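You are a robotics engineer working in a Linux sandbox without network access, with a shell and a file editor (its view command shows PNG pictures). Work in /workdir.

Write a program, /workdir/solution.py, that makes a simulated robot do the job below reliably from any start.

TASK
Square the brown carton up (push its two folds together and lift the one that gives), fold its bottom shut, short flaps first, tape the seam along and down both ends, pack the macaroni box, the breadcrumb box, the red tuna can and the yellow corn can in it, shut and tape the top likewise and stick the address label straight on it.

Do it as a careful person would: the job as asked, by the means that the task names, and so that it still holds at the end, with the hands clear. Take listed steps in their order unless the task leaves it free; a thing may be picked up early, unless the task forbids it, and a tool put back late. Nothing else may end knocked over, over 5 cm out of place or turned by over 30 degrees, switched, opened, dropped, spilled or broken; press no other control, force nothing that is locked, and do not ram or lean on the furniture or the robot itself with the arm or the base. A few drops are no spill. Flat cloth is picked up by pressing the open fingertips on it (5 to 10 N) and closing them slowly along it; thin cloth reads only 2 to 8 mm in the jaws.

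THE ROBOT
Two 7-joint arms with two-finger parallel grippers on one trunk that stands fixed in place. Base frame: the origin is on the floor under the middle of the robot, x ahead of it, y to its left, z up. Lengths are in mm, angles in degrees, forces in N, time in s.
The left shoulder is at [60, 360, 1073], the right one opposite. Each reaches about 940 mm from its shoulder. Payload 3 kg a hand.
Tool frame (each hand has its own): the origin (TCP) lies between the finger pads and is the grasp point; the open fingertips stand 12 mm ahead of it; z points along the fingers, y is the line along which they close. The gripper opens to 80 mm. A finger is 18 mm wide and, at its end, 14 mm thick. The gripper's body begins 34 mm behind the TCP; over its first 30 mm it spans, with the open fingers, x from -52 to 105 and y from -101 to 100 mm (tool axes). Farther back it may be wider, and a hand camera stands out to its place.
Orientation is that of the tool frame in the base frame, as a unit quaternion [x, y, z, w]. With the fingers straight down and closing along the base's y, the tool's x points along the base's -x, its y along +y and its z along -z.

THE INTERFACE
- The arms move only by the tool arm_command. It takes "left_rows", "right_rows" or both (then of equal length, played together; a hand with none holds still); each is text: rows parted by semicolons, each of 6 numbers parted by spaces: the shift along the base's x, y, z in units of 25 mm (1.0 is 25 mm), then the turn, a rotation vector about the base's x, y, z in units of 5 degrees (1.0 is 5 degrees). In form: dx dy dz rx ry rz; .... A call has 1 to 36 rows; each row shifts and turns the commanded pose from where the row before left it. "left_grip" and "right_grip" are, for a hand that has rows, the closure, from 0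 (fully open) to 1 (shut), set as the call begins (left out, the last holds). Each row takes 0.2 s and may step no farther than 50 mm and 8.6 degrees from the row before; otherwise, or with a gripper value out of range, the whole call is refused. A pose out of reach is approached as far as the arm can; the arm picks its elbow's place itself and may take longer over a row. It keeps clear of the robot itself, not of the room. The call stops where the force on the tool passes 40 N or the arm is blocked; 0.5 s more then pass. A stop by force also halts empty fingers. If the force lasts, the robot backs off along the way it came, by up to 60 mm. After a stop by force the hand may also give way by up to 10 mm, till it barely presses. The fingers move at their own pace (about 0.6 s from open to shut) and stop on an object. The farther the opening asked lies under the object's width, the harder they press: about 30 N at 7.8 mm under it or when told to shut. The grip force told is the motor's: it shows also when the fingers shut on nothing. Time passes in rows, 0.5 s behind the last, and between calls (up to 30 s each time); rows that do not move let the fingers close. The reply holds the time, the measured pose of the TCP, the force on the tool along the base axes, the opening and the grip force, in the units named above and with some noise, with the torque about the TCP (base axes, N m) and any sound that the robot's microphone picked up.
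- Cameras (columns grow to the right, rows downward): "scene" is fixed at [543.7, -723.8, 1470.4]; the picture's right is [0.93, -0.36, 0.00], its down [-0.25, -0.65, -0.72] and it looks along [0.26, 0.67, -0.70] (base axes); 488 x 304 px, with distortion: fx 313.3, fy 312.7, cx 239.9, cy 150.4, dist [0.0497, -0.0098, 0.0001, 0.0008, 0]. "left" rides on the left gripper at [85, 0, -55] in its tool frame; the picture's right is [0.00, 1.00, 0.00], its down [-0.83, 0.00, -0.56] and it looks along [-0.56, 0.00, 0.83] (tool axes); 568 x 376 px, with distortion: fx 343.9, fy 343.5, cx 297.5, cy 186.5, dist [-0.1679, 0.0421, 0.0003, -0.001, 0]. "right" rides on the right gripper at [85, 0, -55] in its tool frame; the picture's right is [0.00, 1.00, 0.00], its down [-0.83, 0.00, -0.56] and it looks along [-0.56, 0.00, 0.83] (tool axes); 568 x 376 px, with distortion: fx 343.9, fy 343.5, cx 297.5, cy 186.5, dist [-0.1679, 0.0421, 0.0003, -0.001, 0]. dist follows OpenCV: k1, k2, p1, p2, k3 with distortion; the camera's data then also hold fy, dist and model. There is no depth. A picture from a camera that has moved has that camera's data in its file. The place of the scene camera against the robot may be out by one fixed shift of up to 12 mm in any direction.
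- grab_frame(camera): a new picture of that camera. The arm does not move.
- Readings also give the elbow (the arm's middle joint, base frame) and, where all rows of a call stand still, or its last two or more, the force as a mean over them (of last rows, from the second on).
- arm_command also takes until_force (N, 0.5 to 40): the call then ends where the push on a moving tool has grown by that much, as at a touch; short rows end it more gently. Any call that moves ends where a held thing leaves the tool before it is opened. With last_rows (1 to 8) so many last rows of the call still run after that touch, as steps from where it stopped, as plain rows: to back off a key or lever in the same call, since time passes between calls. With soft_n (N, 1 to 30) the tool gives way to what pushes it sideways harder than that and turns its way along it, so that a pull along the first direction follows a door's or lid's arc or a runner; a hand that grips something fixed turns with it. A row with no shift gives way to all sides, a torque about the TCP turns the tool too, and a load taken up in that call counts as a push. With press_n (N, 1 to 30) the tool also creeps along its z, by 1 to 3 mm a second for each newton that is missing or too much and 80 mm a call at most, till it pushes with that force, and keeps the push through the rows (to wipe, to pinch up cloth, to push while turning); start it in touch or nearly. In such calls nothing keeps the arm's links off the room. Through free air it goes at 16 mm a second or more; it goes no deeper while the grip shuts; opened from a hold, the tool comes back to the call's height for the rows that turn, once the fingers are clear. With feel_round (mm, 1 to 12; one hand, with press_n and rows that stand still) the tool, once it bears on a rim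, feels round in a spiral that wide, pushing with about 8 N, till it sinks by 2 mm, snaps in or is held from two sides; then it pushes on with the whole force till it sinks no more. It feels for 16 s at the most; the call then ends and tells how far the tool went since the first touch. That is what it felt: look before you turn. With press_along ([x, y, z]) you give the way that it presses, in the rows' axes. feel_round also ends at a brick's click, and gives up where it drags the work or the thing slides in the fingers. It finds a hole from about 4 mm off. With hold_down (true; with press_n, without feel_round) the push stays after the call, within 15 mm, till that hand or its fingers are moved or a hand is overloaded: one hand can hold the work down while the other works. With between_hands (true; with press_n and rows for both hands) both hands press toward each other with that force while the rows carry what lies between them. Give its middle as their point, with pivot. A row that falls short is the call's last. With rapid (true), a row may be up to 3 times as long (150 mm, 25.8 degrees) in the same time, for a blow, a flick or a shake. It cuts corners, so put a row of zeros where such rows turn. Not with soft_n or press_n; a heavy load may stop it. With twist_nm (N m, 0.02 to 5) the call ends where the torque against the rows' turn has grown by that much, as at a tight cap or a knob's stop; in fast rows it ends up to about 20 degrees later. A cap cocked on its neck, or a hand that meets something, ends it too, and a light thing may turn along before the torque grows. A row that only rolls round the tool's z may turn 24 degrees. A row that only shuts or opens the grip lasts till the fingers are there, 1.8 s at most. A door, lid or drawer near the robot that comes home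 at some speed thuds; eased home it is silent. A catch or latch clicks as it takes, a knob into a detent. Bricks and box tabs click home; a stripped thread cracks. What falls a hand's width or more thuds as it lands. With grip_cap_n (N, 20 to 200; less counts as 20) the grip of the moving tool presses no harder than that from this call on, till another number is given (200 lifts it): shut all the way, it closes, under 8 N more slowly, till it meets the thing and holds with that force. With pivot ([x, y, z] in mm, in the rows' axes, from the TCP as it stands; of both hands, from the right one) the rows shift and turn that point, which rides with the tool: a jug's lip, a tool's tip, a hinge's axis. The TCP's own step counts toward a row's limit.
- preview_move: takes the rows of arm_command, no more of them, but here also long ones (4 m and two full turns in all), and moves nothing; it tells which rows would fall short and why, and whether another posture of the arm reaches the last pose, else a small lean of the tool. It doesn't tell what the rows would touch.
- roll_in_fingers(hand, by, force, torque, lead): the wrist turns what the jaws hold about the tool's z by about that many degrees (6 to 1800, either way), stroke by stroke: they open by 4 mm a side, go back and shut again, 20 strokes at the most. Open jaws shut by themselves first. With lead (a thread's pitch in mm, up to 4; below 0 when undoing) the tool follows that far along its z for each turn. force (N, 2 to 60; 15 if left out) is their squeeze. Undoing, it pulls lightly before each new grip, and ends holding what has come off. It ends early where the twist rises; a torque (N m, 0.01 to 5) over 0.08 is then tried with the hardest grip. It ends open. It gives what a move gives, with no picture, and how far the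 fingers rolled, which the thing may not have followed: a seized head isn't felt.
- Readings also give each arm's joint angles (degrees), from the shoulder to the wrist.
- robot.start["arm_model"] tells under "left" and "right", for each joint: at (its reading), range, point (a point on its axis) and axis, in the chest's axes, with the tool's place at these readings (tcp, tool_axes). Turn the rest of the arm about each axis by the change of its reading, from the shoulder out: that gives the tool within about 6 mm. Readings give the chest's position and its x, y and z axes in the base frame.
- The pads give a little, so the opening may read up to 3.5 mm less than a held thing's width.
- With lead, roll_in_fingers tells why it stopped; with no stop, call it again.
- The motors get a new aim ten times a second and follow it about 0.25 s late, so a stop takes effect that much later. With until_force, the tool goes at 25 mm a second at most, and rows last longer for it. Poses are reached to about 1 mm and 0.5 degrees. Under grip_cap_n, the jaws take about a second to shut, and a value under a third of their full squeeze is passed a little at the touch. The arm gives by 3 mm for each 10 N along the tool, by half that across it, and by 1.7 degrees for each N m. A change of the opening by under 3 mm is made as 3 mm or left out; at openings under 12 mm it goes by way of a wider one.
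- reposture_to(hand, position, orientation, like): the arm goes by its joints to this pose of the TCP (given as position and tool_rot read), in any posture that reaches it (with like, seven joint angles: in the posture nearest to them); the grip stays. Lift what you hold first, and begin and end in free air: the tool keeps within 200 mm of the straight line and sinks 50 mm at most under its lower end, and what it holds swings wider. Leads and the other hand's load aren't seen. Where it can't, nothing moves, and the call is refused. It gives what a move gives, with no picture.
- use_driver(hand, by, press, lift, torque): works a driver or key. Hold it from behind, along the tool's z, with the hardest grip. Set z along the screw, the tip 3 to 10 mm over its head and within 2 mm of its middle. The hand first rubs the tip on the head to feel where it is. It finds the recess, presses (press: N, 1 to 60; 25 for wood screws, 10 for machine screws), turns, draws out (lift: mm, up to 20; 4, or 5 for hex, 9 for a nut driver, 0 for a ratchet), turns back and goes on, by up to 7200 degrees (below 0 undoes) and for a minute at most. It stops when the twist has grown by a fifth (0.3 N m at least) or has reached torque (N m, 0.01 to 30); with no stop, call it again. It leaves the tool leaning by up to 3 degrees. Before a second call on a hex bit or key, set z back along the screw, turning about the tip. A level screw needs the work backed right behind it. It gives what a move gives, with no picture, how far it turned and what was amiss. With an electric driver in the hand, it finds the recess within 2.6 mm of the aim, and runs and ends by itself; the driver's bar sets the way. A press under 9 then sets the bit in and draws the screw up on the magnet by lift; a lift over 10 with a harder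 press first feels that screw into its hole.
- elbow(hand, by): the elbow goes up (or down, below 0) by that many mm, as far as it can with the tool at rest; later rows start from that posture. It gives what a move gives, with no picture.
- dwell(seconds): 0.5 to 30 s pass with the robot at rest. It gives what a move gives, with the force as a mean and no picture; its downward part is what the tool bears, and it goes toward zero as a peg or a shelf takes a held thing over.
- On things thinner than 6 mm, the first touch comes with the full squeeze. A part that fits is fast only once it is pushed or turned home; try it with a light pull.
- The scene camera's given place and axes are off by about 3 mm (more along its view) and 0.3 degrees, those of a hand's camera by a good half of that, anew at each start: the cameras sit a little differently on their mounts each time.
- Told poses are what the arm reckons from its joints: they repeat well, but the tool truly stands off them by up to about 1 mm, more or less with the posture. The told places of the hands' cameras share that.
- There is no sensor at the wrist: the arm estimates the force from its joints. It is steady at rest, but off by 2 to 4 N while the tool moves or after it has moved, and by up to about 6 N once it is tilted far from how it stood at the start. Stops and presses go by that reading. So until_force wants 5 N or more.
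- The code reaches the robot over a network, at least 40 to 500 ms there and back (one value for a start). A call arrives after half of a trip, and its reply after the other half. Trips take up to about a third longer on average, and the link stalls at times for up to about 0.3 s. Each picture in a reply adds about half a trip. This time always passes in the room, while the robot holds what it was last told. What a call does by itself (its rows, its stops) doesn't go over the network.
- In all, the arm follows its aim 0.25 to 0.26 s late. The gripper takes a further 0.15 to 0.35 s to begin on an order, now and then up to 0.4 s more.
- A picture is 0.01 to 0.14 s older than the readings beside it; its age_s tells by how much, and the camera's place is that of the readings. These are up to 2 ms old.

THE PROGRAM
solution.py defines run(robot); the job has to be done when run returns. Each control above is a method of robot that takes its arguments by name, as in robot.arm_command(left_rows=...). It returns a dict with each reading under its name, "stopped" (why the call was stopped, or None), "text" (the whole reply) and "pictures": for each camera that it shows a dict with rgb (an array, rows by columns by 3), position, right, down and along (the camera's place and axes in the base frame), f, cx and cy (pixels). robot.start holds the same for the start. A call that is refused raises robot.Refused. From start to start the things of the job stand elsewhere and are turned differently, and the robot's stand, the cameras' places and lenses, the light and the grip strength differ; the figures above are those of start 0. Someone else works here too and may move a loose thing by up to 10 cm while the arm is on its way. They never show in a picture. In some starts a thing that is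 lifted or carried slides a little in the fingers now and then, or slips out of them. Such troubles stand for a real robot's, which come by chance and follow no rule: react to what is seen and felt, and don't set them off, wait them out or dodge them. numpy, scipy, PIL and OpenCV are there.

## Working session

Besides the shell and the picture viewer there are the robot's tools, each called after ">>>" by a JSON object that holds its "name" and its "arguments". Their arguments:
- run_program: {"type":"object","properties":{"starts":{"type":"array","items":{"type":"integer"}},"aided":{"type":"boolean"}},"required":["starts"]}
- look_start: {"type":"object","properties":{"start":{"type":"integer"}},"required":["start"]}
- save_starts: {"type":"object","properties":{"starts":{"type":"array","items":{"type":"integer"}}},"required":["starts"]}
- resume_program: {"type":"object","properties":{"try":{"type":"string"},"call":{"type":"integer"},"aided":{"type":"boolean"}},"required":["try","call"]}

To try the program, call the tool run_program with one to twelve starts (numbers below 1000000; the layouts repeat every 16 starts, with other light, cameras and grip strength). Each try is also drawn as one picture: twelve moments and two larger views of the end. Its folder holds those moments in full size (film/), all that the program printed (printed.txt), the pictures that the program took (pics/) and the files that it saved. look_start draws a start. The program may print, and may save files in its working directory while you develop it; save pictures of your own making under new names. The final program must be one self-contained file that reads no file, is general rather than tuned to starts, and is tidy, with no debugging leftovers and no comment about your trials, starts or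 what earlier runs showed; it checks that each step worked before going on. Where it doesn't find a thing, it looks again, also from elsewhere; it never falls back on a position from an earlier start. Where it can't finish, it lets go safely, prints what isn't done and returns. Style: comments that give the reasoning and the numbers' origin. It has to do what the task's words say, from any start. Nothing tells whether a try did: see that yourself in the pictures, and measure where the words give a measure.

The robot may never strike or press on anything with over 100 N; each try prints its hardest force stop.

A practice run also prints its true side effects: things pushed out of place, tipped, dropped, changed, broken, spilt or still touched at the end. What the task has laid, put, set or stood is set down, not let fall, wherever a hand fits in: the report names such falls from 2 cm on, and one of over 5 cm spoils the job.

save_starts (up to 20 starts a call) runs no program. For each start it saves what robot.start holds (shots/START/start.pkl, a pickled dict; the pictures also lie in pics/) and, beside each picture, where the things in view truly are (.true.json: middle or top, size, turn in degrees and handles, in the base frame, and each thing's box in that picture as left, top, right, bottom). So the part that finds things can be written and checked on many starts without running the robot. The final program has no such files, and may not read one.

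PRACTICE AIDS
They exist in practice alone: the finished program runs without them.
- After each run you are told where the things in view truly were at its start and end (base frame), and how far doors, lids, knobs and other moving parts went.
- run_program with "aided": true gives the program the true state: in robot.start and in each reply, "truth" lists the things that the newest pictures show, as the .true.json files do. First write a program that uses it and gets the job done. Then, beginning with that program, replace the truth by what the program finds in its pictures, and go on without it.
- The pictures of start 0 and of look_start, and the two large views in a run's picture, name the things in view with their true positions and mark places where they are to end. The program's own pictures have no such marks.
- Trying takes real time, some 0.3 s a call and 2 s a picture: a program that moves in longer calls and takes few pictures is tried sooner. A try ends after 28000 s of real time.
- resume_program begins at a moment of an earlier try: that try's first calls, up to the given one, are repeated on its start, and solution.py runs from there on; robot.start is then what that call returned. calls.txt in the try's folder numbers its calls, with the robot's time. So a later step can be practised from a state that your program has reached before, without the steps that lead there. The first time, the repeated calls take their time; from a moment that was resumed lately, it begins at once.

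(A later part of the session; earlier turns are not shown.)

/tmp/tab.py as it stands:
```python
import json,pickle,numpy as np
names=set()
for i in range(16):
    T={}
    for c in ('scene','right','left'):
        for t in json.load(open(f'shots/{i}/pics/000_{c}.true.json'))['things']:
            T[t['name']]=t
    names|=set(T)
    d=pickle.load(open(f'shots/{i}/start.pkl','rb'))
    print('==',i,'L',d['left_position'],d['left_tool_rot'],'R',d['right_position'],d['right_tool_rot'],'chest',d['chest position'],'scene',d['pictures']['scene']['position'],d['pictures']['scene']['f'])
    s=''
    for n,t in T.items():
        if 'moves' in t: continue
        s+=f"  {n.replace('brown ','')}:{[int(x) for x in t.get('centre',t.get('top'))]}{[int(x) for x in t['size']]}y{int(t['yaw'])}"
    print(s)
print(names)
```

View /tmp/a.png

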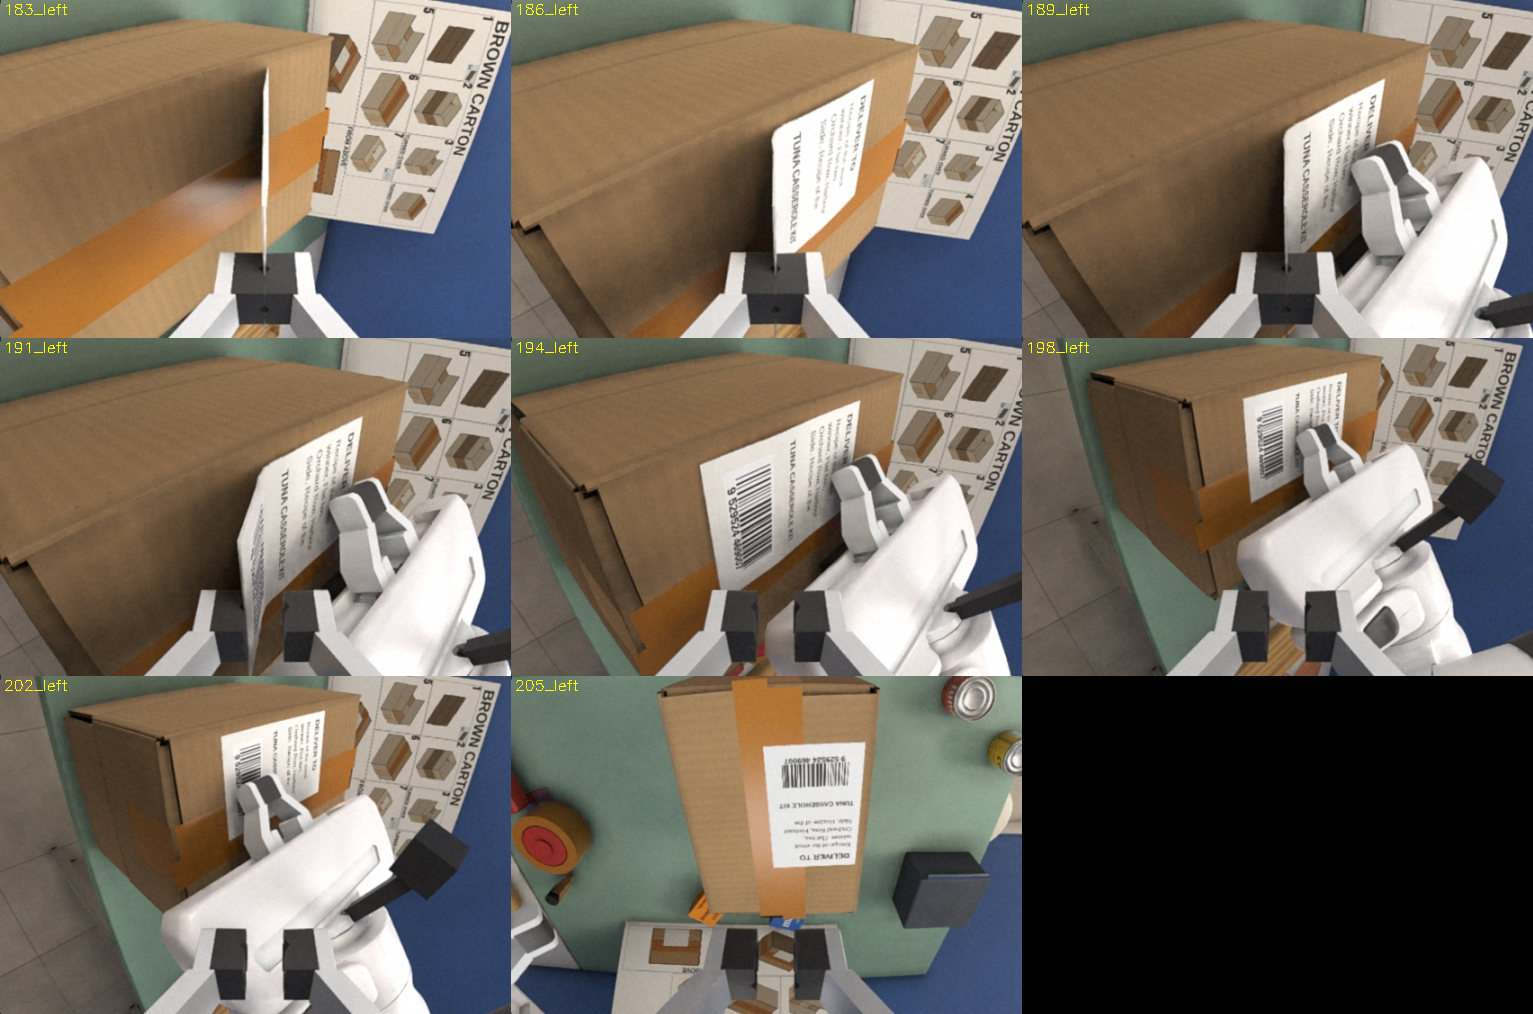

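```bash
cd /workdir && ls && ls dev src runs && cat src/a_base.py
```

```text
dev
pics
runs
shots
solution.py
src
start0
dev:
b
cam.py
e1.py
e10.py
e2.py
e3.py
e4.py
e5.py
e6.py
e7.py
e8.py
e9.py
f1.py
f2.py
f3.py
f4.py
f5.py
f6.py
f7.py
f8.py
g1.py
g2.py
g3.py
g4.py
g5.py
g6.py
g7.py
g8.py
hooks.py
kin.py
last
lay.py
lib0.py
lib1.py
mont.py
tab.py

runs:
002_start0
003_start11
004_start11
005_start11
006_start11
007_start11
008_start11
009_start11
010_start11
011_start11
012_start11
012_start27
013_start11
014_start11
015_start11
016_start11
017_start11
018_start11
019_start11
020_start11
021_start11
022_start11
023_start11
024_start11
025_start11
026_start11
027_start11
028_start11

src:
a_base.py
import numpy as np
import cv2
from scipy.spatial.transform import Rotation

X, Y, Z = np.eye(3)
L, R = 'left', 'right'


def vec(*a):
    return np.array(a, float)


def unit(v):
    v = np.asarray(v, float)
    return v / np.linalg.norm(v)


def sind(a):
    return np.sin(np.radians(a))


def cosd(a):
    return np.cos(np.radians(a))


def heading(a):
    """The level unit vector at a degrees from the base's x."""
    return vec(cosd(a), sind(a), 0)


def azimuth(v):
    return np.degrees(np.arctan2(v[1], v[0]))


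def turn(axis, degrees):
    return Rotation.from_rotvec(unit(axis) * np.radians(degrees)).as_matrix()


def turn_between(a, b):
    """The rotation vector, in degrees, that takes orientation a to b."""
    return np.degrees(Rotation.from_matrix(b @ a.T).as_rotvec())


def tool(fingers, camera):
    """The tool's orientation with its fingers (z) and its camera's side (x) in these directions."""
    z = unit(fingers)
    x = unit(camera - z * (z @ camera))
    return np.column_stack([x, np.cross(z, x), z])


class Trouble(Exception):
    """A step could not be done."""


class Arm:
    """Kinematics of one arm, from the model that the robot gives."""

    def __init__(self, start, hand):
        model = start['arm_model'][hand]
        chest = np.array(start['chest position'])
        self.at = np.array(model['at'], float)
        self.low, self.high = (np.array(model['range'], float) + [4, -4]).T
        self.low[3] = max(self.low[3], 30)      # short of the stretched elbow
        self.points = np.array(model['point']) + chest
        self.axes = np.array([unit(a) for a in model['axis']])
        self.tcp = np.array(model['tcp']) + chest
        self.rot = Rotation.from_matrix(np.array(model['tool_axes']).T).as_matrix()

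    def forward(self, q):
        steps = Rotation.from_rotvec(self.axes * np.radians(q - self.at)[:, None]).as_matrix()
        rot, shift, points, axes = np.eye(3), np.zeros(3), [], []
        for point, axis, step in zip(self.points, self.axes, steps):
            points.append(rot @ point + shift)
            axes.append(rot @ axis)
            shift = shift + rot @ (point - step @ point)
            rot = rot @ step
        return rot @ self.tcp + shift, rot @ self.rot, np.array(points), np.array(axes)

    def solve(self, p, rot, q):
        """Joint angles for a pose, searched from q, and how far (mm) they miss it."""
        q = np.clip(np.array(q, float), self.low, self.high)
        for _ in range(40):
            here, here_rot, points, axes = self.forward(q)
            error = np.r_[(p - here) / 300, np.radians(turn_between(here_rot, rot))]
            if np.linalg.norm(error) < 1e-3:
                break
            jacobian = np.vstack([np.cross(axes, here - points).T / 300, axes.T])
            free = np.ones(7)
            for _ in range(3):
                j = jacobian * free
                dq = np.degrees(j.T @ np.linalg.solve(j @ j.T + 1e-3 * np.eye(6), error))
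                held = ((q <= self.low) & (dq < 0)) | ((q >= self.high) & (dq > 0))
                if not held.any():
                    break
                free[held] = 0
            q = np.clip(q + dq * min(1, 20 / max(1e-9, abs(dq).max())), self.low, self.high)
        return q, 300 * np.linalg.norm(error)


class Hands:
    """The robot, commanded by absolute poses instead of rows."""

    def __init__(self, robot):
        self.robot = robot
        self.last = robot.start
        self.arms = {h: Arm(robot.start, h) for h in (L, R)}
        self.aim = {h: self.pose(h) for h in (L, R)}

    def call(self, name, **arguments):
        reply = getattr(self.robot, name)(**arguments)
        if 'left_position' in reply:
            self.last = reply
        return reply

    def pose(self, hand):
        rot = Rotation.from_quat(self.last[hand + '_tool_rot']).as_matrix()
        return np.array(self.last[hand + '_position'], float), rot

    def force(self, hand):
        return np.array(self.last[hand + '_contact_force'], float)

    def gap(self, hand):
        return self.last[hand + '_finger_gap']

    def joints(self, hand):
        return np.array(self.last[hand + '_joint angles'], float)

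    def follow(self, ways, step=45, swing=8, gaps=None, **options):
        """Play lists of poses, {hand: [(position, orientation), ...]}, together.

        step (mm) and swing (degrees) are the most per row of 0.2 s. Returns why it stopped, or None.
        """
        rows, ends = {h: [] for h in ways}, {h: [] for h in ways}
        at = {h: self.aim[h] for h in ways}
        for i in range(max(len(way) for way in ways.values())):
            legs = {}
            for h, way in ways.items():
                p, rot = way[min(i, len(way) - 1)]
                legs[h] = (p - at[h][0], turn_between(at[h][1], rot))
            n = max(max(np.linalg.norm(d) / step, np.linalg.norm(r) / swing) for d, r in legs.values())
            n = max(1, int(np.ceil(n - 1e-6)))
            for h, (d, r) in legs.items():
                for _ in range(n):
                    rows[h].append(' '.join('%.4f' % v for v in np.r_[d / n / 25, r / n / 5]))
                    at[h] = (at[h][0] + d / n, Rotation.from_rotvec(np.radians(r / n)).as_matrix() @ at[h][1])
                    ends[h].append(at[h])
        for h, gap in (gaps or {}).items():
            options[h + '_grip'] = 1 - gap / 80
        count = len(next(iter(rows.values())))
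        for first in range(0, count, 36):
            reply = self.call('arm_command', **{h + '_rows': '; '.join(rows[h][first:first + 36]) for h in ways},
                              **options)
            for h in ways:
                self.aim[h] = ends[h][min(first + 36, count) - 1]
            stopped = reply['stopped']
            if not stopped and 'press_n' not in options and self.fell_short(reply, ways):
                stopped = 'fell short'
            if stopped or 'press_n' in options:
                # The robot then takes the pose that it has got to as the commanded one.
                self.aim = {h: self.pose(h) for h in (L, R)}
            if stopped:
                return stopped
        return None

    def fell_short(self, reply, hands):
        """Whether a hand is farther off its aim than a push of 40 N could bend the arm."""
        return any(np.linalg.norm(self.pose(h)[0] - self.aim[h][0]) > 25 or
                   np.linalg.norm(turn_between(self.pose(h)[1], self.aim[h][1])) > 10 for h in hands)

    def move(self, hand, p, rot=None, gap=None, **options):
        rot = self.aim[hand][1] if rot is None else rot
        return self.follow({hand: [(p, rot)]}, gaps=None if gap is None else {hand: gap}, **options)

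    def shift(self, hand, by, **options):
        return self.move(hand, self.aim[hand][0] + by, **options)

    def grip(self, hand, gap, **options):
        self.shift(hand, np.zeros(3), gap=gap, **options)
        return self.gap(hand)

    def look(self, camera):
        return self.call('grab_frame', camera=camera)['pictures'][camera]
```

```bash
cd /workdir && cat dev/hooks.py dev/b dev/last dev/cam.py dev/mont.py
```

```text
import pickle as _pk, time as _time
np.set_printoptions(precision=1, suppress=True, linewidth=220)
_log=open('log.txt','w'); _T0=_time.time()
def log(*a): print(*a,file=_log,flush=True)
Hands.n=0; Hands.quiet=False
_call=Hands.call
def _c(s,name,**k):
    r=_call(s,name,**k); s.n+=1
    if name=='grab_frame': log(f'#{s.n} pic {k["camera"]}')
    elif name!='arm_command' and 'left_position' in r and 'hand' in k: show(s,k['hand'],name)
    return r
Hands.call=_c
def show(s,h,tag=''):
    l=s.last
    import re
    txt=[x for x in l['text'].split('\n') if not re.match(r'(left|right)_[a-z_ ]+:|chest |t:|stops so far|(left|right) joints allow',x)]
    log(f"#{s.n} t{l['t']:.0f} {h[0]} {tag}",' '.join('%.1f'%v for v in l[h+'_position']),'F',' '.join('%.1f'%v for v in l[h+'_contact_force']),'T',' '.join('%.2f'%v for v in l[h+'_wrist_torque']),'g%.1f'%l[h+'_finger_gap'],'q',' '.join('%d'%x for x in l[h+'_joint angles']),' | '.join(txt).replace('the force on the tool changed by as much as was asked; the commanded pose now lies on the row\'s line, as far along as the tool got','UF')[:400])
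_f=Hands.follow
def _fo(s,ways,**k):
    r=_f(s,ways,**k)
    for h,w in ways.items():
        p,rot=s.pose(h); show(s,h,'e%.1f/%.1f'%(np.linalg.norm(p-w[-1][0]),np.linalg.norm(turn_between(rot,w[-1][1]))))
    return r
Hands.follow=_fo
def truth(s,*keys):
    o=[]
    for t in s.last.get('truth',[]):
        n=t['name']
        if any(k in n for k in keys or ['']) and 'inside' not in n:
            n=n.replace('brown carton ','').replace(' flap','').replace('bottom','b').replace(' top',' t').replace(' wall',' W')
            o.append(f"{n} {t['now']:.0f}" + (f"@{[int(x) for x in t['centre']]}" if ' W' in n else '') if 'now' in t else f"{n} {[int(x) for x in t['centre']]} y{t['yaw']:.0f} t{t['tilt']}")
    if o: log('   TRUTH','; '.join(sorted(o)))
def pic(s,cam,*keys):
    p=s.look(cam); truth(s,*(keys or ['carton'])); return p
def mark(s,name,state=None):
    log('MARK',name,'call',s.n,'real %.0f'%(_time.time()-_T0))
    _pk.dump((s.n,s.aim,state),open('ck_%s.pkl'%name,'wb'))
def restore(s):
    s.n,s.aim,state=_pk.loads(_CK); return state
def tv(s,name):
    for t in s.last.get('truth',[]):
        if t['name']=='brown carton '+name or t['name']==name: return t
#!/usr/bin/env python3
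"""b exp.py [run mark]: build solution.py from src/*.py (not z_main) + hooks + experiment"""
import sys,glob,pickle
s=''.join(open(f).read()+'\n\n' for f in sorted(glob.glob('/workdir/src/[a-y]*.py')))+open('/workdir/dev/hooks.py').read()
if len(sys.argv)>2:
    d=glob.glob('/workdir/runs/%03d_*'%int(sys.argv[2]))[0]; ck=open(d+'/ck_%s.pkl'%sys.argv[3],'rb').read()
    s+='\n_CK=%r\n_MARK=%r\n'%(ck,sys.argv[3])
    for l in open(d+'/log.txt'):
        if l.startswith('MARK '+sys.argv[3]+' '): print(d.split('/')[-1],l.strip())
else: s+='\n_CK=None\n_MARK=None\n'
s+=open('/workdir/dev/'+sys.argv[1]).read()
compile(s,'solution.py','exec'); open('/workdir/solution.py','w').write(s)
#!/bin/bash
ls -d /workdir/runs/* | tail -${1:-1} | head -1
import numpy as np, cv2, json
np.set_printoptions(precision=1,suppress=True,linewidth=200)
def load(path):
    path=path[:-4] if path.endswith('.png') else path
    d=json.load(open(path+'.json')); d={k:(np.array(v) if isinstance(v,list) else v) for k,v in d.items()}
    d['rgb']=cv2.imread(path+'.png')[:,:,::-1].copy(); return d
def project(c,P):
    P=np.asarray(P,float)-c['position']; z=P@c['along']; x=P@c['right']/z; y=P@c['down']/z
    k1,k2,p1,p2,k3=c['dist']; r=x*x+y*y; g=1+k1*r+k2*r*r+k3*r**3
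    u=(x*g+2*p1*x*y+p2*(r+2*x*x))*c['f']+c['cx']; v=(y*g+p1*(r+2*y*y)+2*p2*x*y)*c['fy']+c['cy']
    bad=(z<=1)|(r>1.6)
    return np.stack([np.where(bad,-1e4,u),np.where(bad,-1e4,v)],-1)
def ray(c,uv):
    K=np.array([[c['f'],0,c['cx']],[0,c['fy'],c['cy']],[0,0,1]])
    n=cv2.undistortPointsIter(np.array(uv,float).reshape(-1,1,2),K,np.array(c['dist'],float),None,None,(3,30,1e-8)).reshape(-1,2)
    return n[:,:1]*c['right']+n[:,1:]*c['down']+c['along']
def onz(c,uv,z):
    d=ray(c,uv); return c['position']+d*((z-c['position'][2])/d[:,2:])
def ortho(c,o,ex,ey,xr,yr,s=2,grid=20):
    xs=np.arange(xr[0],xr[1],1/s); ys=np.arange(yr[1],yr[0],-1/s)
    P=np.array(o,float)+xs[None,:,None]*np.array(ex)+ys[:,None,None]*np.array(ey)
    uv=project(c,P).astype(np.float32)
    im=cv2.remap(np.ascontiguousarray(c['rgb'][:,:,::-1]),uv[...,0],uv[...,1],cv2.INTER_CUBIC)
    if grid:
        o2=im.copy()
        for x in range(int(np.ceil(xr[0]/grid))*grid,int(xr[1]),grid):
            X=int((x-xr[0])*s); cv2.line(o2,(X,0),(X,im.shape[0]),(255,255,255),1); cv2.putText(im,str(x),(X+1,10),0,0.35,(0,255,255),1)
        for y in range(int(np.ceil(yr[0]/grid))*grid,int(yr[1]),grid):
            Y=int((yr[1]-y)*s); cv2.line(o2,(0,Y),(im.shape[1],Y),(255,255,255),1); cv2.putText(im,str(y),(0,Y-1),0,0.35,(0,255,255),1)
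        im=cv2.addWeighted(im,0.75,o2,0.25,0)
    return im
#!/usr/bin/env python3
"""mont.py out cols scale files... (file may have :x0,y0,x1,y1 crop and :r rotate180)"""
import sys,cv2,numpy as np,os
out=sys.argv[1]; cols=int(sys.argv[2]); sc=float(sys.argv[3]); ims=[]
for a in sys.argv[4:]:
    parts=a.split(':'); im=cv2.imread(parts[0])
    for p in parts[1:]:
        if p=='r': im=im[::-1,::-1].copy()
        else:
            x0,y0,x1,y1=map(int,p.split(',')); im=im[y0:y1,x0:x1]
    im=cv2.resize(im,None,fx=sc,fy=sc,interpolation=cv2.INTER_CUBIC if sc>1 else cv2.INTER_AREA)
    cv2.putText(im,os.path.basename(parts[0])[:-4],(3,14),0,0.5,(0,255,255),1)
    ims.append(im)
H=max(i.shape[0] for i in ims); W=max(i.shape[1] for i in ims)
rows=(len(ims)+cols-1)//cols
M=np.zeros((rows*H,cols*W,3),np.uint8)
for k,im in enumerate(ims): M[k//cols*H:k//cols*H+im.shape[0],k%cols*W:k%cols*W+im.shape[1]]=im
cv2.imwrite(out,M)
```

```bash
cd /workdir && for f in f1 f2 f3 f4 f5 f7; do echo "#### $f"; cat dev/$f.py; done
```

```text
#### f1
def tip_pose(p,rot,inward):
    """TCP so that the fingertips' edge on the inward side is at p"""
    s=np.sign(rot[:,0]@inward)
    return p-12*rot[:,2]-9*s*rot[:,0],rot
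def run(robot):
    b=Hands(robot)
    yA=-15; x=723
    RR=tool(-Z,-Y); RL=tool(-Z,Y)
    # drag with one hand
    b.follow({R:[(vec(x,-200,800),DOWN:=tool(-Z,-X))],L:[(vec(600,50,950),RL)]})
    b.move(R,vec(x,-200,778))
    b.move(R,vec(x,-200,760),until_force=6)
    b.shift(R,-Z*2)
    b.shift(R,-X*70,step=15)
    b.shift(R,Z*150); pic(b,R,'carton')
    x=653; yC=yA-370
    RL=turn(X,-9)@RL
    pl=tip_pose(vec(x,yA+7,750.6+2.8),RL,-Y)[0]; pr=tip_pose(vec(x,yC-7,759),RR,Y)[0]
    b.follow({L:[(pl+Z*60,RL),(pl+Z*4,RL)],R:[(pr+Z*60,RR),(pr+Z*4,RR)]},gaps={L:48,R:48})
    b.follow({L:[(pl,RL),(pl-Y*21,RL)],R:[(pr,RR),(pr+Y*21,RR)]},step=4)
    def arc(ts):
        W={L:[],R:[]}
        for t in ts:
            pre=np.interp(t,[8,25,40],[14,3,0])
            W[L].append((pl-Y*(7+pre),RL)); W[R].append((pr+Y*(7+pre+150*(1-cosd(t)))+Z*150*(sind(t)-sind(2)),RR))
        b.follow(W,step=10)
    arc(range(4,25,2)); arc(range(27,43,3)); arc(range(45,58,3)); pic(b,R,'wall')
    b.follow({R:[(pr+Y*(150*(1-cosd(t)))+Z*150*(sind(t)-sind(2)),RR) for t in range(54,10,-6)]})
    b.follow({L:[(pl+Z*100,RL)],R:[(pr+Z*100-Y*10,RR)]}); pic(b,R,'wall')
    mark(b,'ajar')
    for ya in (0,):
        rot=tool(heading(ya),Y)
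        b.move(L,vec(490,-125,880),rot,gap=20)
        b.move(L,vec(490,-125,752),rot); pic(b,L,'carton')
    pic(b,'scene')
#### f2
def tip_pose(p,rot,inward):
    s=np.sign(rot[:,0]@inward)
    return p-12*rot[:,2]-9*s*rot[:,0],rot
DOWN=tool(-Z,-X)
def run(robot):
    b=Hands(robot)
    yA=-15; x=723
    RR=tool(-Z,Y); RL=tool(-Z,Y)
    b.follow({R:[(vec(x,-200,790),DOWN)],L:[(vec(600,50,950),RL)]})
    b.move(R,vec(x,-200,760),until_force=6)
    b.shift(R,-Z*5)
    b.shift(R,-X*45,step=15)
    b.shift(R,Z*100); pic(b,R,'carton')
    x=678; yC=yA-370
    RL=turn(X,-1.5)@RL
    pl=tip_pose(vec(x,yA+7,750.6+0.5),RL,-Y)[0]; pr=tip_pose(vec(x,yC-7,759),RR,Y)[0]
    b.follow({L:[(pl+Z*60,RL),(pl+Z*4,RL)],R:[(pr+Z*60,RR),(pr+Z*4,RR)]},gaps={L:48,R:48})
    b.follow({L:[(pl,RL),(pl-Y*21,RL)],R:[(pr,RR),(pr+Y*21,RR)]},step=4)
    def C(t,pre=0): return pr+Y*(7+pre+150*(1-cosd(t)))+Z*150*(sind(t)-sind(2)),RR
    def arc(ts):
        W={L:[],R:[]}
        for t in ts:
            pre=np.interp(t,[8,25,40],[14,3,0])
            W[L].append((pl-Y*(7+pre),RL)); W[R].append(C(t,pre))
        b.follow(W,step=10)
    arc(range(4,25,2)); arc(range(27,62,3)); pic(b,R,'wall')
    b.call('dwell',seconds=3)
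    b.follow({R:[C(t,-7) for t in range(54,10,-6)]})
    b.follow({L:[(pl+Z*100,RL)]}); pic(b,L,'wall')
    mark(b,'ajar')
    rot=turn(Y,-60)@DOWN
    tip=vec(x-126,yA-150,753.5)
    def low(p): return p-12*rot[:,2]-9*rot[:,0],rot
    b.follow({L:[low(tip+vec(-40,0,120)),low(tip+vec(-30,0,4))]},gaps={L:60}); pic(b,L,'wall')
    b.follow({L:[low(tip+vec(14,0,3))]},step=10)
    b.follow({L:[low(tip+vec(14,0,-6))]},step=3); pic(b,L,'carton')
    mark(b,'pinned')
    def C2(t):
        # finger's face against the fold, then its tip on the wall
        p=C(min(t,90))[0]
        if t>90: p=p+135*vec(0,-cosd(t),sind(t)-1)
        return p,RR
    for top,hold in ((90,0),(120,0),(120,5),(140,0)):
        b.follow({R:[C2(t) for t in range(18 if top==90 else top-70,top+1,4)]+[C2(top)]},step=15); pic(b,R,'wall')
        if hold: b.call('dwell',seconds=hold)
        b.follow({R:[(C2(t)[0]-Y*5,RR) for t in range(top,top-70,-8)]}); pic(b,R,'wall')
    b.call('dwell',seconds=10); pic(b,L,'carton'); pic(b,'scene')
#### f3
def tip_pose(p,rot,inward):
    s=np.sign(rot[:,0]@inward)
    return p-12*rot[:,2]-9*s*rot[:,0],rot
DOWN=tool(-Z,-X)
SIDE={L:1,R:-1}
def side_tool(h,pitch): return tool(vec(0,-SIDE[h]*cosd(pitch),-sind(pitch)),Z)
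def run(robot):
    b=Hands(robot); restore(b)
    yA=-15; x=678; yC=yA-370; RR=tool(-Z,Y)
    pr=tip_pose(vec(x,yC-7,759),RR,Y)[0]
    def C(t,pre=0): return pr+Y*(7+pre+150*(1-cosd(t)))+Z*150*(sind(t)-sind(2)),RR
    def C2(t):
        p=C(min(t,90))[0]
        if t>90: p=p+135*vec(0,-cosd(t),sind(t)-1)
        return p,RR
    b.follow({R:[C2(t) for t in range(18,139,6)]},step=20); pic(b,R,'wall')
    b.call('dwell',seconds=10)
    b.follow({R:[(C2(t)[0]-Y*5,RR) for t in range(138,70,-8)]}); pic(b,R,'wall')
    b.shift(L,Z*8); b.shift(L,-X*50)
    c=vec(681,-126,828.3); off=vec(-12,0,38); a0=38
    def grasp(h,c,a,out):
        T=turn(Y,a); rot=turn(Y,-a0)@side_tool(h,22)
        p=tip_pose(off+Y*SIDE[h]*(113.5+out),rot,-Y*SIDE[h])[0]
        return c+T@p,T@rot
    b.follow({L:[(vec(480,-100,950),DOWN)],R:[(vec(660,-330,980),DOWN)]})
    b.follow({h:[(grasp(h,c,0,40)[0]+Z*100,grasp(h,c,0,40)[1]),grasp(h,c,0,15)] for h in (L,R)},gaps={L:36,R:36})
    mark(b,'square')
    b.follow({h:[grasp(h,c,0,-4)] for h in (L,R)},step=5)
    def cen(a,lift): return vec(np.interp(a,[0,90],[681,650]),-126,750+lift+126.5*sind(a)+78.3*cosd(a))
    b.follow({h:[grasp(h,cen(a,15),a,-4) for a in range(0,91,6)] for h in (L,R)},step=20); pic(b,'scene','carton')
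    b.follow({h:[grasp(h,cen(90,0),90,-4)] for h in (L,R)},step=5)
    b.follow({h:[grasp(h,cen(90,0),90,30)] for h in (L,R)},step=10); pic(b,'scene','carton'); pic(b,L,'carton')
    mark(b,'up')
#### f4
DOWN=tool(-Z,-X)
SIDE={L:1,R:-1}
def side_tool(h,pitch): return tool(vec(0,-SIDE[h]*cosd(pitch),-sind(pitch)),Z)
def run(robot):
    b=Hands(robot); restore(b)
    c=vec(650,-126,923.5)
    def P(h,u,w,p):
        rot=side_tool(h,p)
        return c+vec(0,SIDE[h]*(110-u),w)-12*rot[:,2]+9*rot[:,0],rot
    def go(pts,**k): b.follow({h:[P(h,*q) for q in pts] for h in (L,R)},**k)
    go([(-40,0,22),(-15,45,22)],gaps={L:50,R:50})
    go([(-4,45,22),(12,44,22),(24,38,22),(26,20,25)],step=8); pic(b,'scene','bottom')
    go([(24,4,28)],step=5); pic(b,'scene','bottom')
    go([(21,-9,32),(19,-12,35)],step=4); pic(b,'scene','bottom'); pic(b,L,'bottom')
    mark(b,'held')
    for t in (3,10,30):
        b.call('dwell',seconds=t)
        go([(20,30,30)],step=15); pic(b,'scene','bottom')
        go([(21,-9,32),(19,-12,35)],step=8); pic(b,'scene','bottom')
    go([(17,-17,40)],step=8); pic(b,'scene','bottom'); b.call('dwell',seconds=10)
    go([(20,30,30),(-20,50,30)],step=15); pic(b,'scene','carton')
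    mark(b,'short')
#### f5
DOWN=tool(-Z,-X)
SIDE={L:1,R:-1}
def side_tool(h,pitch): return tool(vec(0,-SIDE[h]*cosd(pitch),-sind(pitch)),Z)
def run(robot):
    b=Hands(robot); restore(b)
    c=vec(650,-127.5,980); c1=vec(668,-127.5,980)
    b.follow({L:[(vec(600,120,1050),side_tool(L,40))],R:[(vec(600,-300,1060),side_tool(R,60))]})
    def G(a): return c+(c1-c)*a/90-heading(a)*77,turn(Z,a)@tool(-Z,Y)
    b.follow({R:[(G(0)[0]+Z*60,G(0)[1]),G(0)]},gaps={R:30}); b.grip(R,0)
    b.follow({R:[G(a) for a in range(0,91,6)]}); pic(b,'scene','carton')
    b.grip(R,30); b.shift(R,Z*60)
    c=vec(668,-127.5,927)
    def P(h,u,w,p):
        rot=side_tool(h,p)
        return c+vec(0,SIDE[h]*(75-u),w)-12*rot[:,2]+9*rot[:,0],rot
    def go(pts,**k): b.follow({h:[P(h,*q) for q in pts] for h in (L,R)},**k)
    go([(-50,110,22),(-15,50,22)],gaps={L:60,R:60})
    mark(b,'radial')
    go([(-4,50,22),(8,49,22)],step=6); pic(b,'scene','bottom')
    go([(20,45,22)],step=6); pic(b,'scene','bottom')
    go([(30,35,22),(34,15,24)],step=8); pic(b,'scene','bottom')
    go([(34,-2,24)],step=6); pic(b,'scene','bottom'); b.call('dwell',seconds=5)
    go([(30,40,22),(-20,70,22)],step=15); pic(b,'scene','carton')
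    mark(b,'long')
    rot=turn(Y,-35)@DOWN
    def H(w): return c+vec(-85,0,w)-12*rot[:,2]-9*rot[:,0],rot
    b.follow({R:[(vec(640,-400,1000),side_tool(R,50))],L:[(vec(560,-20,1080),DOWN)]},gaps={L:80})
    b.follow({L:[H(70),H(25)]})
    b.follow({L:[H(-2)]},step=8); pic(b,'scene','bottom'); pic(b,L,'bottom')
    mark(b,'hold')
#### f7
DOWN=tool(-Z,-X)
SIDE={L:1,R:-1}
def side_tool(h,pitch): return tool(vec(0,-SIDE[h]*cosd(pitch),-sind(pitch)),Z)
def run(robot):
    b=Hands(robot); restore(b)
    c=vec(670,-128,927)
    def P(h,u,w,p,x=0):
        rot=side_tool(h,p)
        return c+vec(x,SIDE[h]*(75-u),w)-12*rot[:,2]+9*rot[:,0],rot
    def F(h,u,w):   # fingertip's outer edge, camera outward
        rot=turn(X,-SIDE[h]*8)@tool(-Z,Y*SIDE[h])
        return c+vec(0,SIDE[h]*(75-u),w)-12*rot[:,2]-9*rot[:,0],rot
    b.follow({h:[P(h,-60,150,45)] for h in (L,R)},gaps={L:50,R:50})
    b.follow({h:[(F(h,-60,150)[0],turn(X,-SIDE[h]*8)@DOWN),F(h,-20,130),F(h,8,95),F(h,8,58)] for h in (L,R)})
    for a in (10,20,40,65):
        b.follow({h:[F(h,-58*sind(a),58*cosd(a))] for h in (L,R)},step=8); pic(b,'scene','bottom')
    b.call('dwell',seconds=3)
    b.follow({h:[F(h,-20,70),F(h,-30,130)] for h in (L,R)}); pic(b,'scene','carton')
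    mark(b,'flared')
    b.follow({h:[(F(h,-100,140)[0],turn(X,-SIDE[h]*8)@DOWN),P(h,-100,100,10)] for h in (L,R)})
    b.follow({L:[P(L,-70,35,10)],R:[P(R,-70,-25,10),P(R,-4.5,-25,10)]})
    for a in (-15,0,12):
        b.follow({L:[P(L,58*sind(a)-3.5,58*cosd(a),10)]},step=8); b.call('dwell',seconds=3); pic(b,'scene','bottom'); show(b,R)
        b.follow({L:[P(L,-55,42,10)]}); pic(b,'scene','carton')
    mark(b,'unflared')
```

```bash
cd /workdir && for f in g6 g7 g8; do echo "#### $f"; cat dev/$f.py; done; cat dev/tab.py; python3 dev/tab.py
```

```text
#### g6
DOWN=tool(-Z,-X)
SIDE={L:1,R:-1}
def side_tool(h,pitch): return tool(vec(0,-SIDE[h]*cosd(pitch),-sind(pitch)),Z)
def edge(p,rot,side): return p-12*rot[:,2]-9*side*rot[:,0],rot
def run(robot):
    b=Hands(robot); restore(b)
    c=vec(670,-128,927)
    def at(h,x,l,w): return c+vec(x,SIDE[h]*l,w)
    def face(a,r,off=3.5): return 75-r*sind(a)+off*cosd(a), r*cosd(a)+off*sind(a)
    def S(h,x,l,w,p,az=0): return edge(at(h,x,l,w),turn(Z,az)@side_tool(h,p),-1)
    def push(h,x,a,off=3.5,r=52):
        p=np.interp(a,[45,85],[15,36])
        return edge(at(h,x,*face(a,r+18,off)),side_tool(h,p),1) if a<p else S(h,x,*face(a,r,off),p)
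    def A(w,s=3): return S(R,0,s,w,55)
    b.follow({h:[(vec(670,-128+SIDE[h]*190,1080),turn(X,-SIDE[h]*8)@DOWN),S(h,0,175,130,30)] for h in (L,R)},gaps={L:80,R:80})
    b.follow({R:[A(130),A(45)],L:[S(L,-45,175,60,15),push(L,-45,-42,15)]})
    b.follow({R:[A(-13)]},step=10); pic(b,'scene','carton')
    b.follow({L:[push(L,-45,a) for a in range(-40,1,5)]},step=8); show(b,R); pic(b,'scene','carton')
    b.follow({L:[push(L,-45,a) for a in range(5,51,5)]},step=8); show(b,R); pic(b,'scene','carton')
    b.follow({R:[A(40,12),A(120,22)]},step=20); pic(b,'scene','carton')
    b.follow({L:[push(L,-45,a) for a in range(55,101,5)]},step=8); pic(b,'scene','carton')
    b.follow({R:[S(R,70,170,130,30),push(R,70,-42,15)]},gaps={R:0})
    b.follow({R:[push(R,70,a) for a in range(-40,21,5)]},step=10); show(b,L); pic(b,'scene','carton')
    b.follow({R:[push(R,70,a) for a in range(25,96,5)]},step=10); show(b,L); pic(b,'scene','carton')
    def D(a,w=0):
        l,h=face(a,55); return S(L,-70,l-20*1,h+w,40,40)
    b.follow({L:[push(L,-45,a) for a in range(90,44,-9)]+[push(L,-45,45,25)]},step=15)
    b.follow({L:[D(45,30)]},gaps={L:62})
    b.follow({L:[D(a) for a in range(45,91,5)]+[D(90,-12)]},step=8); pic(b,'scene','carton')
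    b.follow({R:[S(R,70,26,30,36),S(R,70,120,80,30)]},step=20); show(b,L); pic(b,'scene','carton')
    mark(b,'hold')
    gx=heading(10); Hd=vec(658,-530,779)+gx*48; rg=tool(-Z,-gx)
    b.follow({R:[(Hd+Z*200,rg),(Hd,rg)]},gaps={R:60}); b.grip(R,0)
    b.move(R,Hd+Z*200,rg,step=25)
    def gun(x,z,beta):
        rot=tool(Y,vec(-cosd(beta),0,sind(beta))); return c+vec(x,0,z)-rot@vec(-188,-34,0),rot
    def go(pts,**k): b.follow({R:[gun(*p) for p in pts]},**k)
    t=tv(b,'brown carton'); c[0]=t['centre'][0]+2; c[1]=t['centre'][1]+76.7; log(c)
    b.follow({R:[(vec(700,-400,1100),rg),gun(150,60,70),gun(150,40,80),gun(140,-60,86)]})
    go([(125,-60,86),(113,-60,86)],step=5)
    go([(113,3,86)]+[(110+3*cosd(a),3+8*sind(a),86) for a in (30,60,90)]+[(70,10.5,80)],step=6)
    b.follow({L:[S(L,-70,0,30,40,40),S(L,-50,60,30,22,0),S(L,-10,55,20,22)]},gaps={L:80})
    b.follow({L:[S(L,-10,55,-8,22)]},step=6)
    go([(-20,10.5,70),(-106,11,50)],step=12)
    go([(-112-11*sind(a),2+11*cosd(a),np.interp(a,[0,90],[50,35])) for a in (20,45,70,90)]+[(-123,-8,30),(-120,-15,25),(-120,-65,25)],step=6,swing=4)
    go([(-150,-65,25),(-205,-55,45),(-205,100,60)],step=20)
    b.follow({R:[(vec(650,-450,1100),gun(0,0,30)[1]),(Hd+Z*200,rg),(Hd+Z*20,rg)]})
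    b.move(R,Hd+Z*1,rg,step=5); b.grip(R,60); b.shift(R,Z*200)
    b.follow({L:[S(L,-10,60,30,22),S(L,-10,130,60,22)]}); pic(b,'scene','carton','gun')
    mark(b,'taped')
#### g7
DOWN=tool(-Z,-X)
SIDE={L:1,R:-1}
def side_tool(h,pitch): return tool(vec(0,-SIDE[h]*cosd(pitch),-sind(pitch)),Z)
def edge(p,rot,side): return p-12*rot[:,2]-9*side*rot[:,0],rot
def run(robot):
    b=Hands(robot); restore(b)
    c=vec(673,-127,930.5)
    def pin(tip,p,az=0):
        rot=turn(Z,az)@tool(vec(cosd(p),0,-sind(p)),Y); return tip-12*rot[:,2],rot
    b.follow({L:[(vec(665,100,1020),tool(-Z,-Y)),(vec(700,145,1020),DOWN)]}); pic(b,L,'label')
    tip=vec(806,145,825)
    b.follow({L:[(vec(700,145,1000),tool(-Z,Y)),pin(tip+vec(-60,0,60),42)]},gaps={L:40})
    b.follow({L:[pin(tip+vec(-30,0,6),42),pin(tip,42)]},step=10); pic(b,L,'label')
    mark(b,'at')
    b.grip(L,0); pic(b,L,'label')
    b.follow({L:[pin(tip+vec(0,0,10),42)]},step=3); pic(b,L,'label')
    b.follow({L:[pin(tip+vec(-20,0,40),42)]},step=6); pic(b,L,'label')
    b.follow({L:[pin(tip+vec(-100,0,100),42)]},step=10); pic(b,L,'label')
    b.follow({L:[pin(vec(650,100,1020),42),pin(c+vec(-60,35,90),42)]},step=20); pic(b,L,'label'); pic(b,R,'label')
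    mark(b,'held')
#### g8
DOWN=tool(-Z,-X)
SIDE={L:1,R:-1}
def side_tool(h,pitch): return tool(vec(0,-SIDE[h]*cosd(pitch),-sind(pitch)),Z)
def edge(p,rot,side): return p-12*rot[:,2]-9*side*rot[:,0],rot
def run(robot):
    b=Hands(robot); restore(b)
    c=vec(673,-127,930.5); T=turn(Z,3)
    def pin(x,z,p=42):
        rot=T@tool(vec(cosd(p),0,-sind(p)),Y); return c+T@vec(x,33,z)-12*rot[:,2],rot
    def S(x,y,w,p=38): return edge(c+T@vec(x,y,w),T@side_tool(R,p),-1)
    far=45
    def A(a,r): return pin(far-r*cosd(a),r*sind(a))
    b.follow({L:[A(52,115)]}); 
    b.follow({L:[A(52,104),A(40,103.5)]},step=5); pic(b,L,'label')
    b.follow({L:[A(25,102.5),A(11,99)]},step=5); pic(b,L,'label')
    b.follow({R:[(vec(700,-400,1060),tool(-Z,Y)),S(30,-60,80),S(30,33,25)]},gaps={R:0})
    b.follow({R:[S(30,33,-5)]},step=6); pic(b,L,'label')
    b.grip(L,12); pic(b,L,'label')
    p,rot=b.aim[L]
    b.follow({L:[(p-rot[:,2]*10,rot)]},step=3)
    b.follow({L:[(p-rot[:,2]*30,rot)]},step=3); pic(b,L,'label')
    b.follow({L:[(p-rot[:,2]*120,rot)]})
    for x in (-10,-50):
        q=b.aim[R][0]; b.follow({R:[(q+Z*45,b.aim[R][1]),S(x,33,40)]}); b.follow({R:[S(x,33,-5)]},step=8); pic(b,L,'label')
    b.follow({R:[S(-50,33,40),S(0,-150,100)]})
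    b.follow({L:[(c+vec(-50,0,170),DOWN)]}); pic(b,L,'label')
import sys; sys.path.insert(0,'dev')
from cam import *
ims=[]
for s in range(16):
    c=load(f'shots/{s}/pics/000_scene.png')
    im=ortho(c,[0,0,750],[0,-1,0],[1,0,0],(-450,800),(430,1100),s=0.29,grid=0)
    for h in ('left','right'):
        c=load(f'shots/{s}/pics/000_{h}.png'); i2=ortho(c,[0,0,750],[0,-1,0],[1,0,0],(-450,800),(430,1100),s=0.29,grid=0)
        m=(i2.sum(2)>0)&(im.sum(2)==0); im[m]=i2[m]
    for x in (500,600,700,800,900): cv2.line(im,(0,int((1100-x)*.29)),(12,int((1100-x)*.29)),(0,255,255),1)
    cv2.line(im,(0,int((1100-555)*.29)),(im.shape[1],int((1100-555)*.29)),(0,255,255),1)
    for y in (300,0,-300,-600): cv2.line(im,(int((450-y)*.29),im.shape[0]-25),(int((450-y)*.29),im.shape[0]),(0,255,255),1)
    cv2.putText(im,str(s),(3,14),0,0.5,(0,255,255),1); ims.append(im)
cv2.imwrite('/tmp/m.png',np.vstack([np.hstack(ims[i:i+4]) for i in range(0,16,4)]))
```

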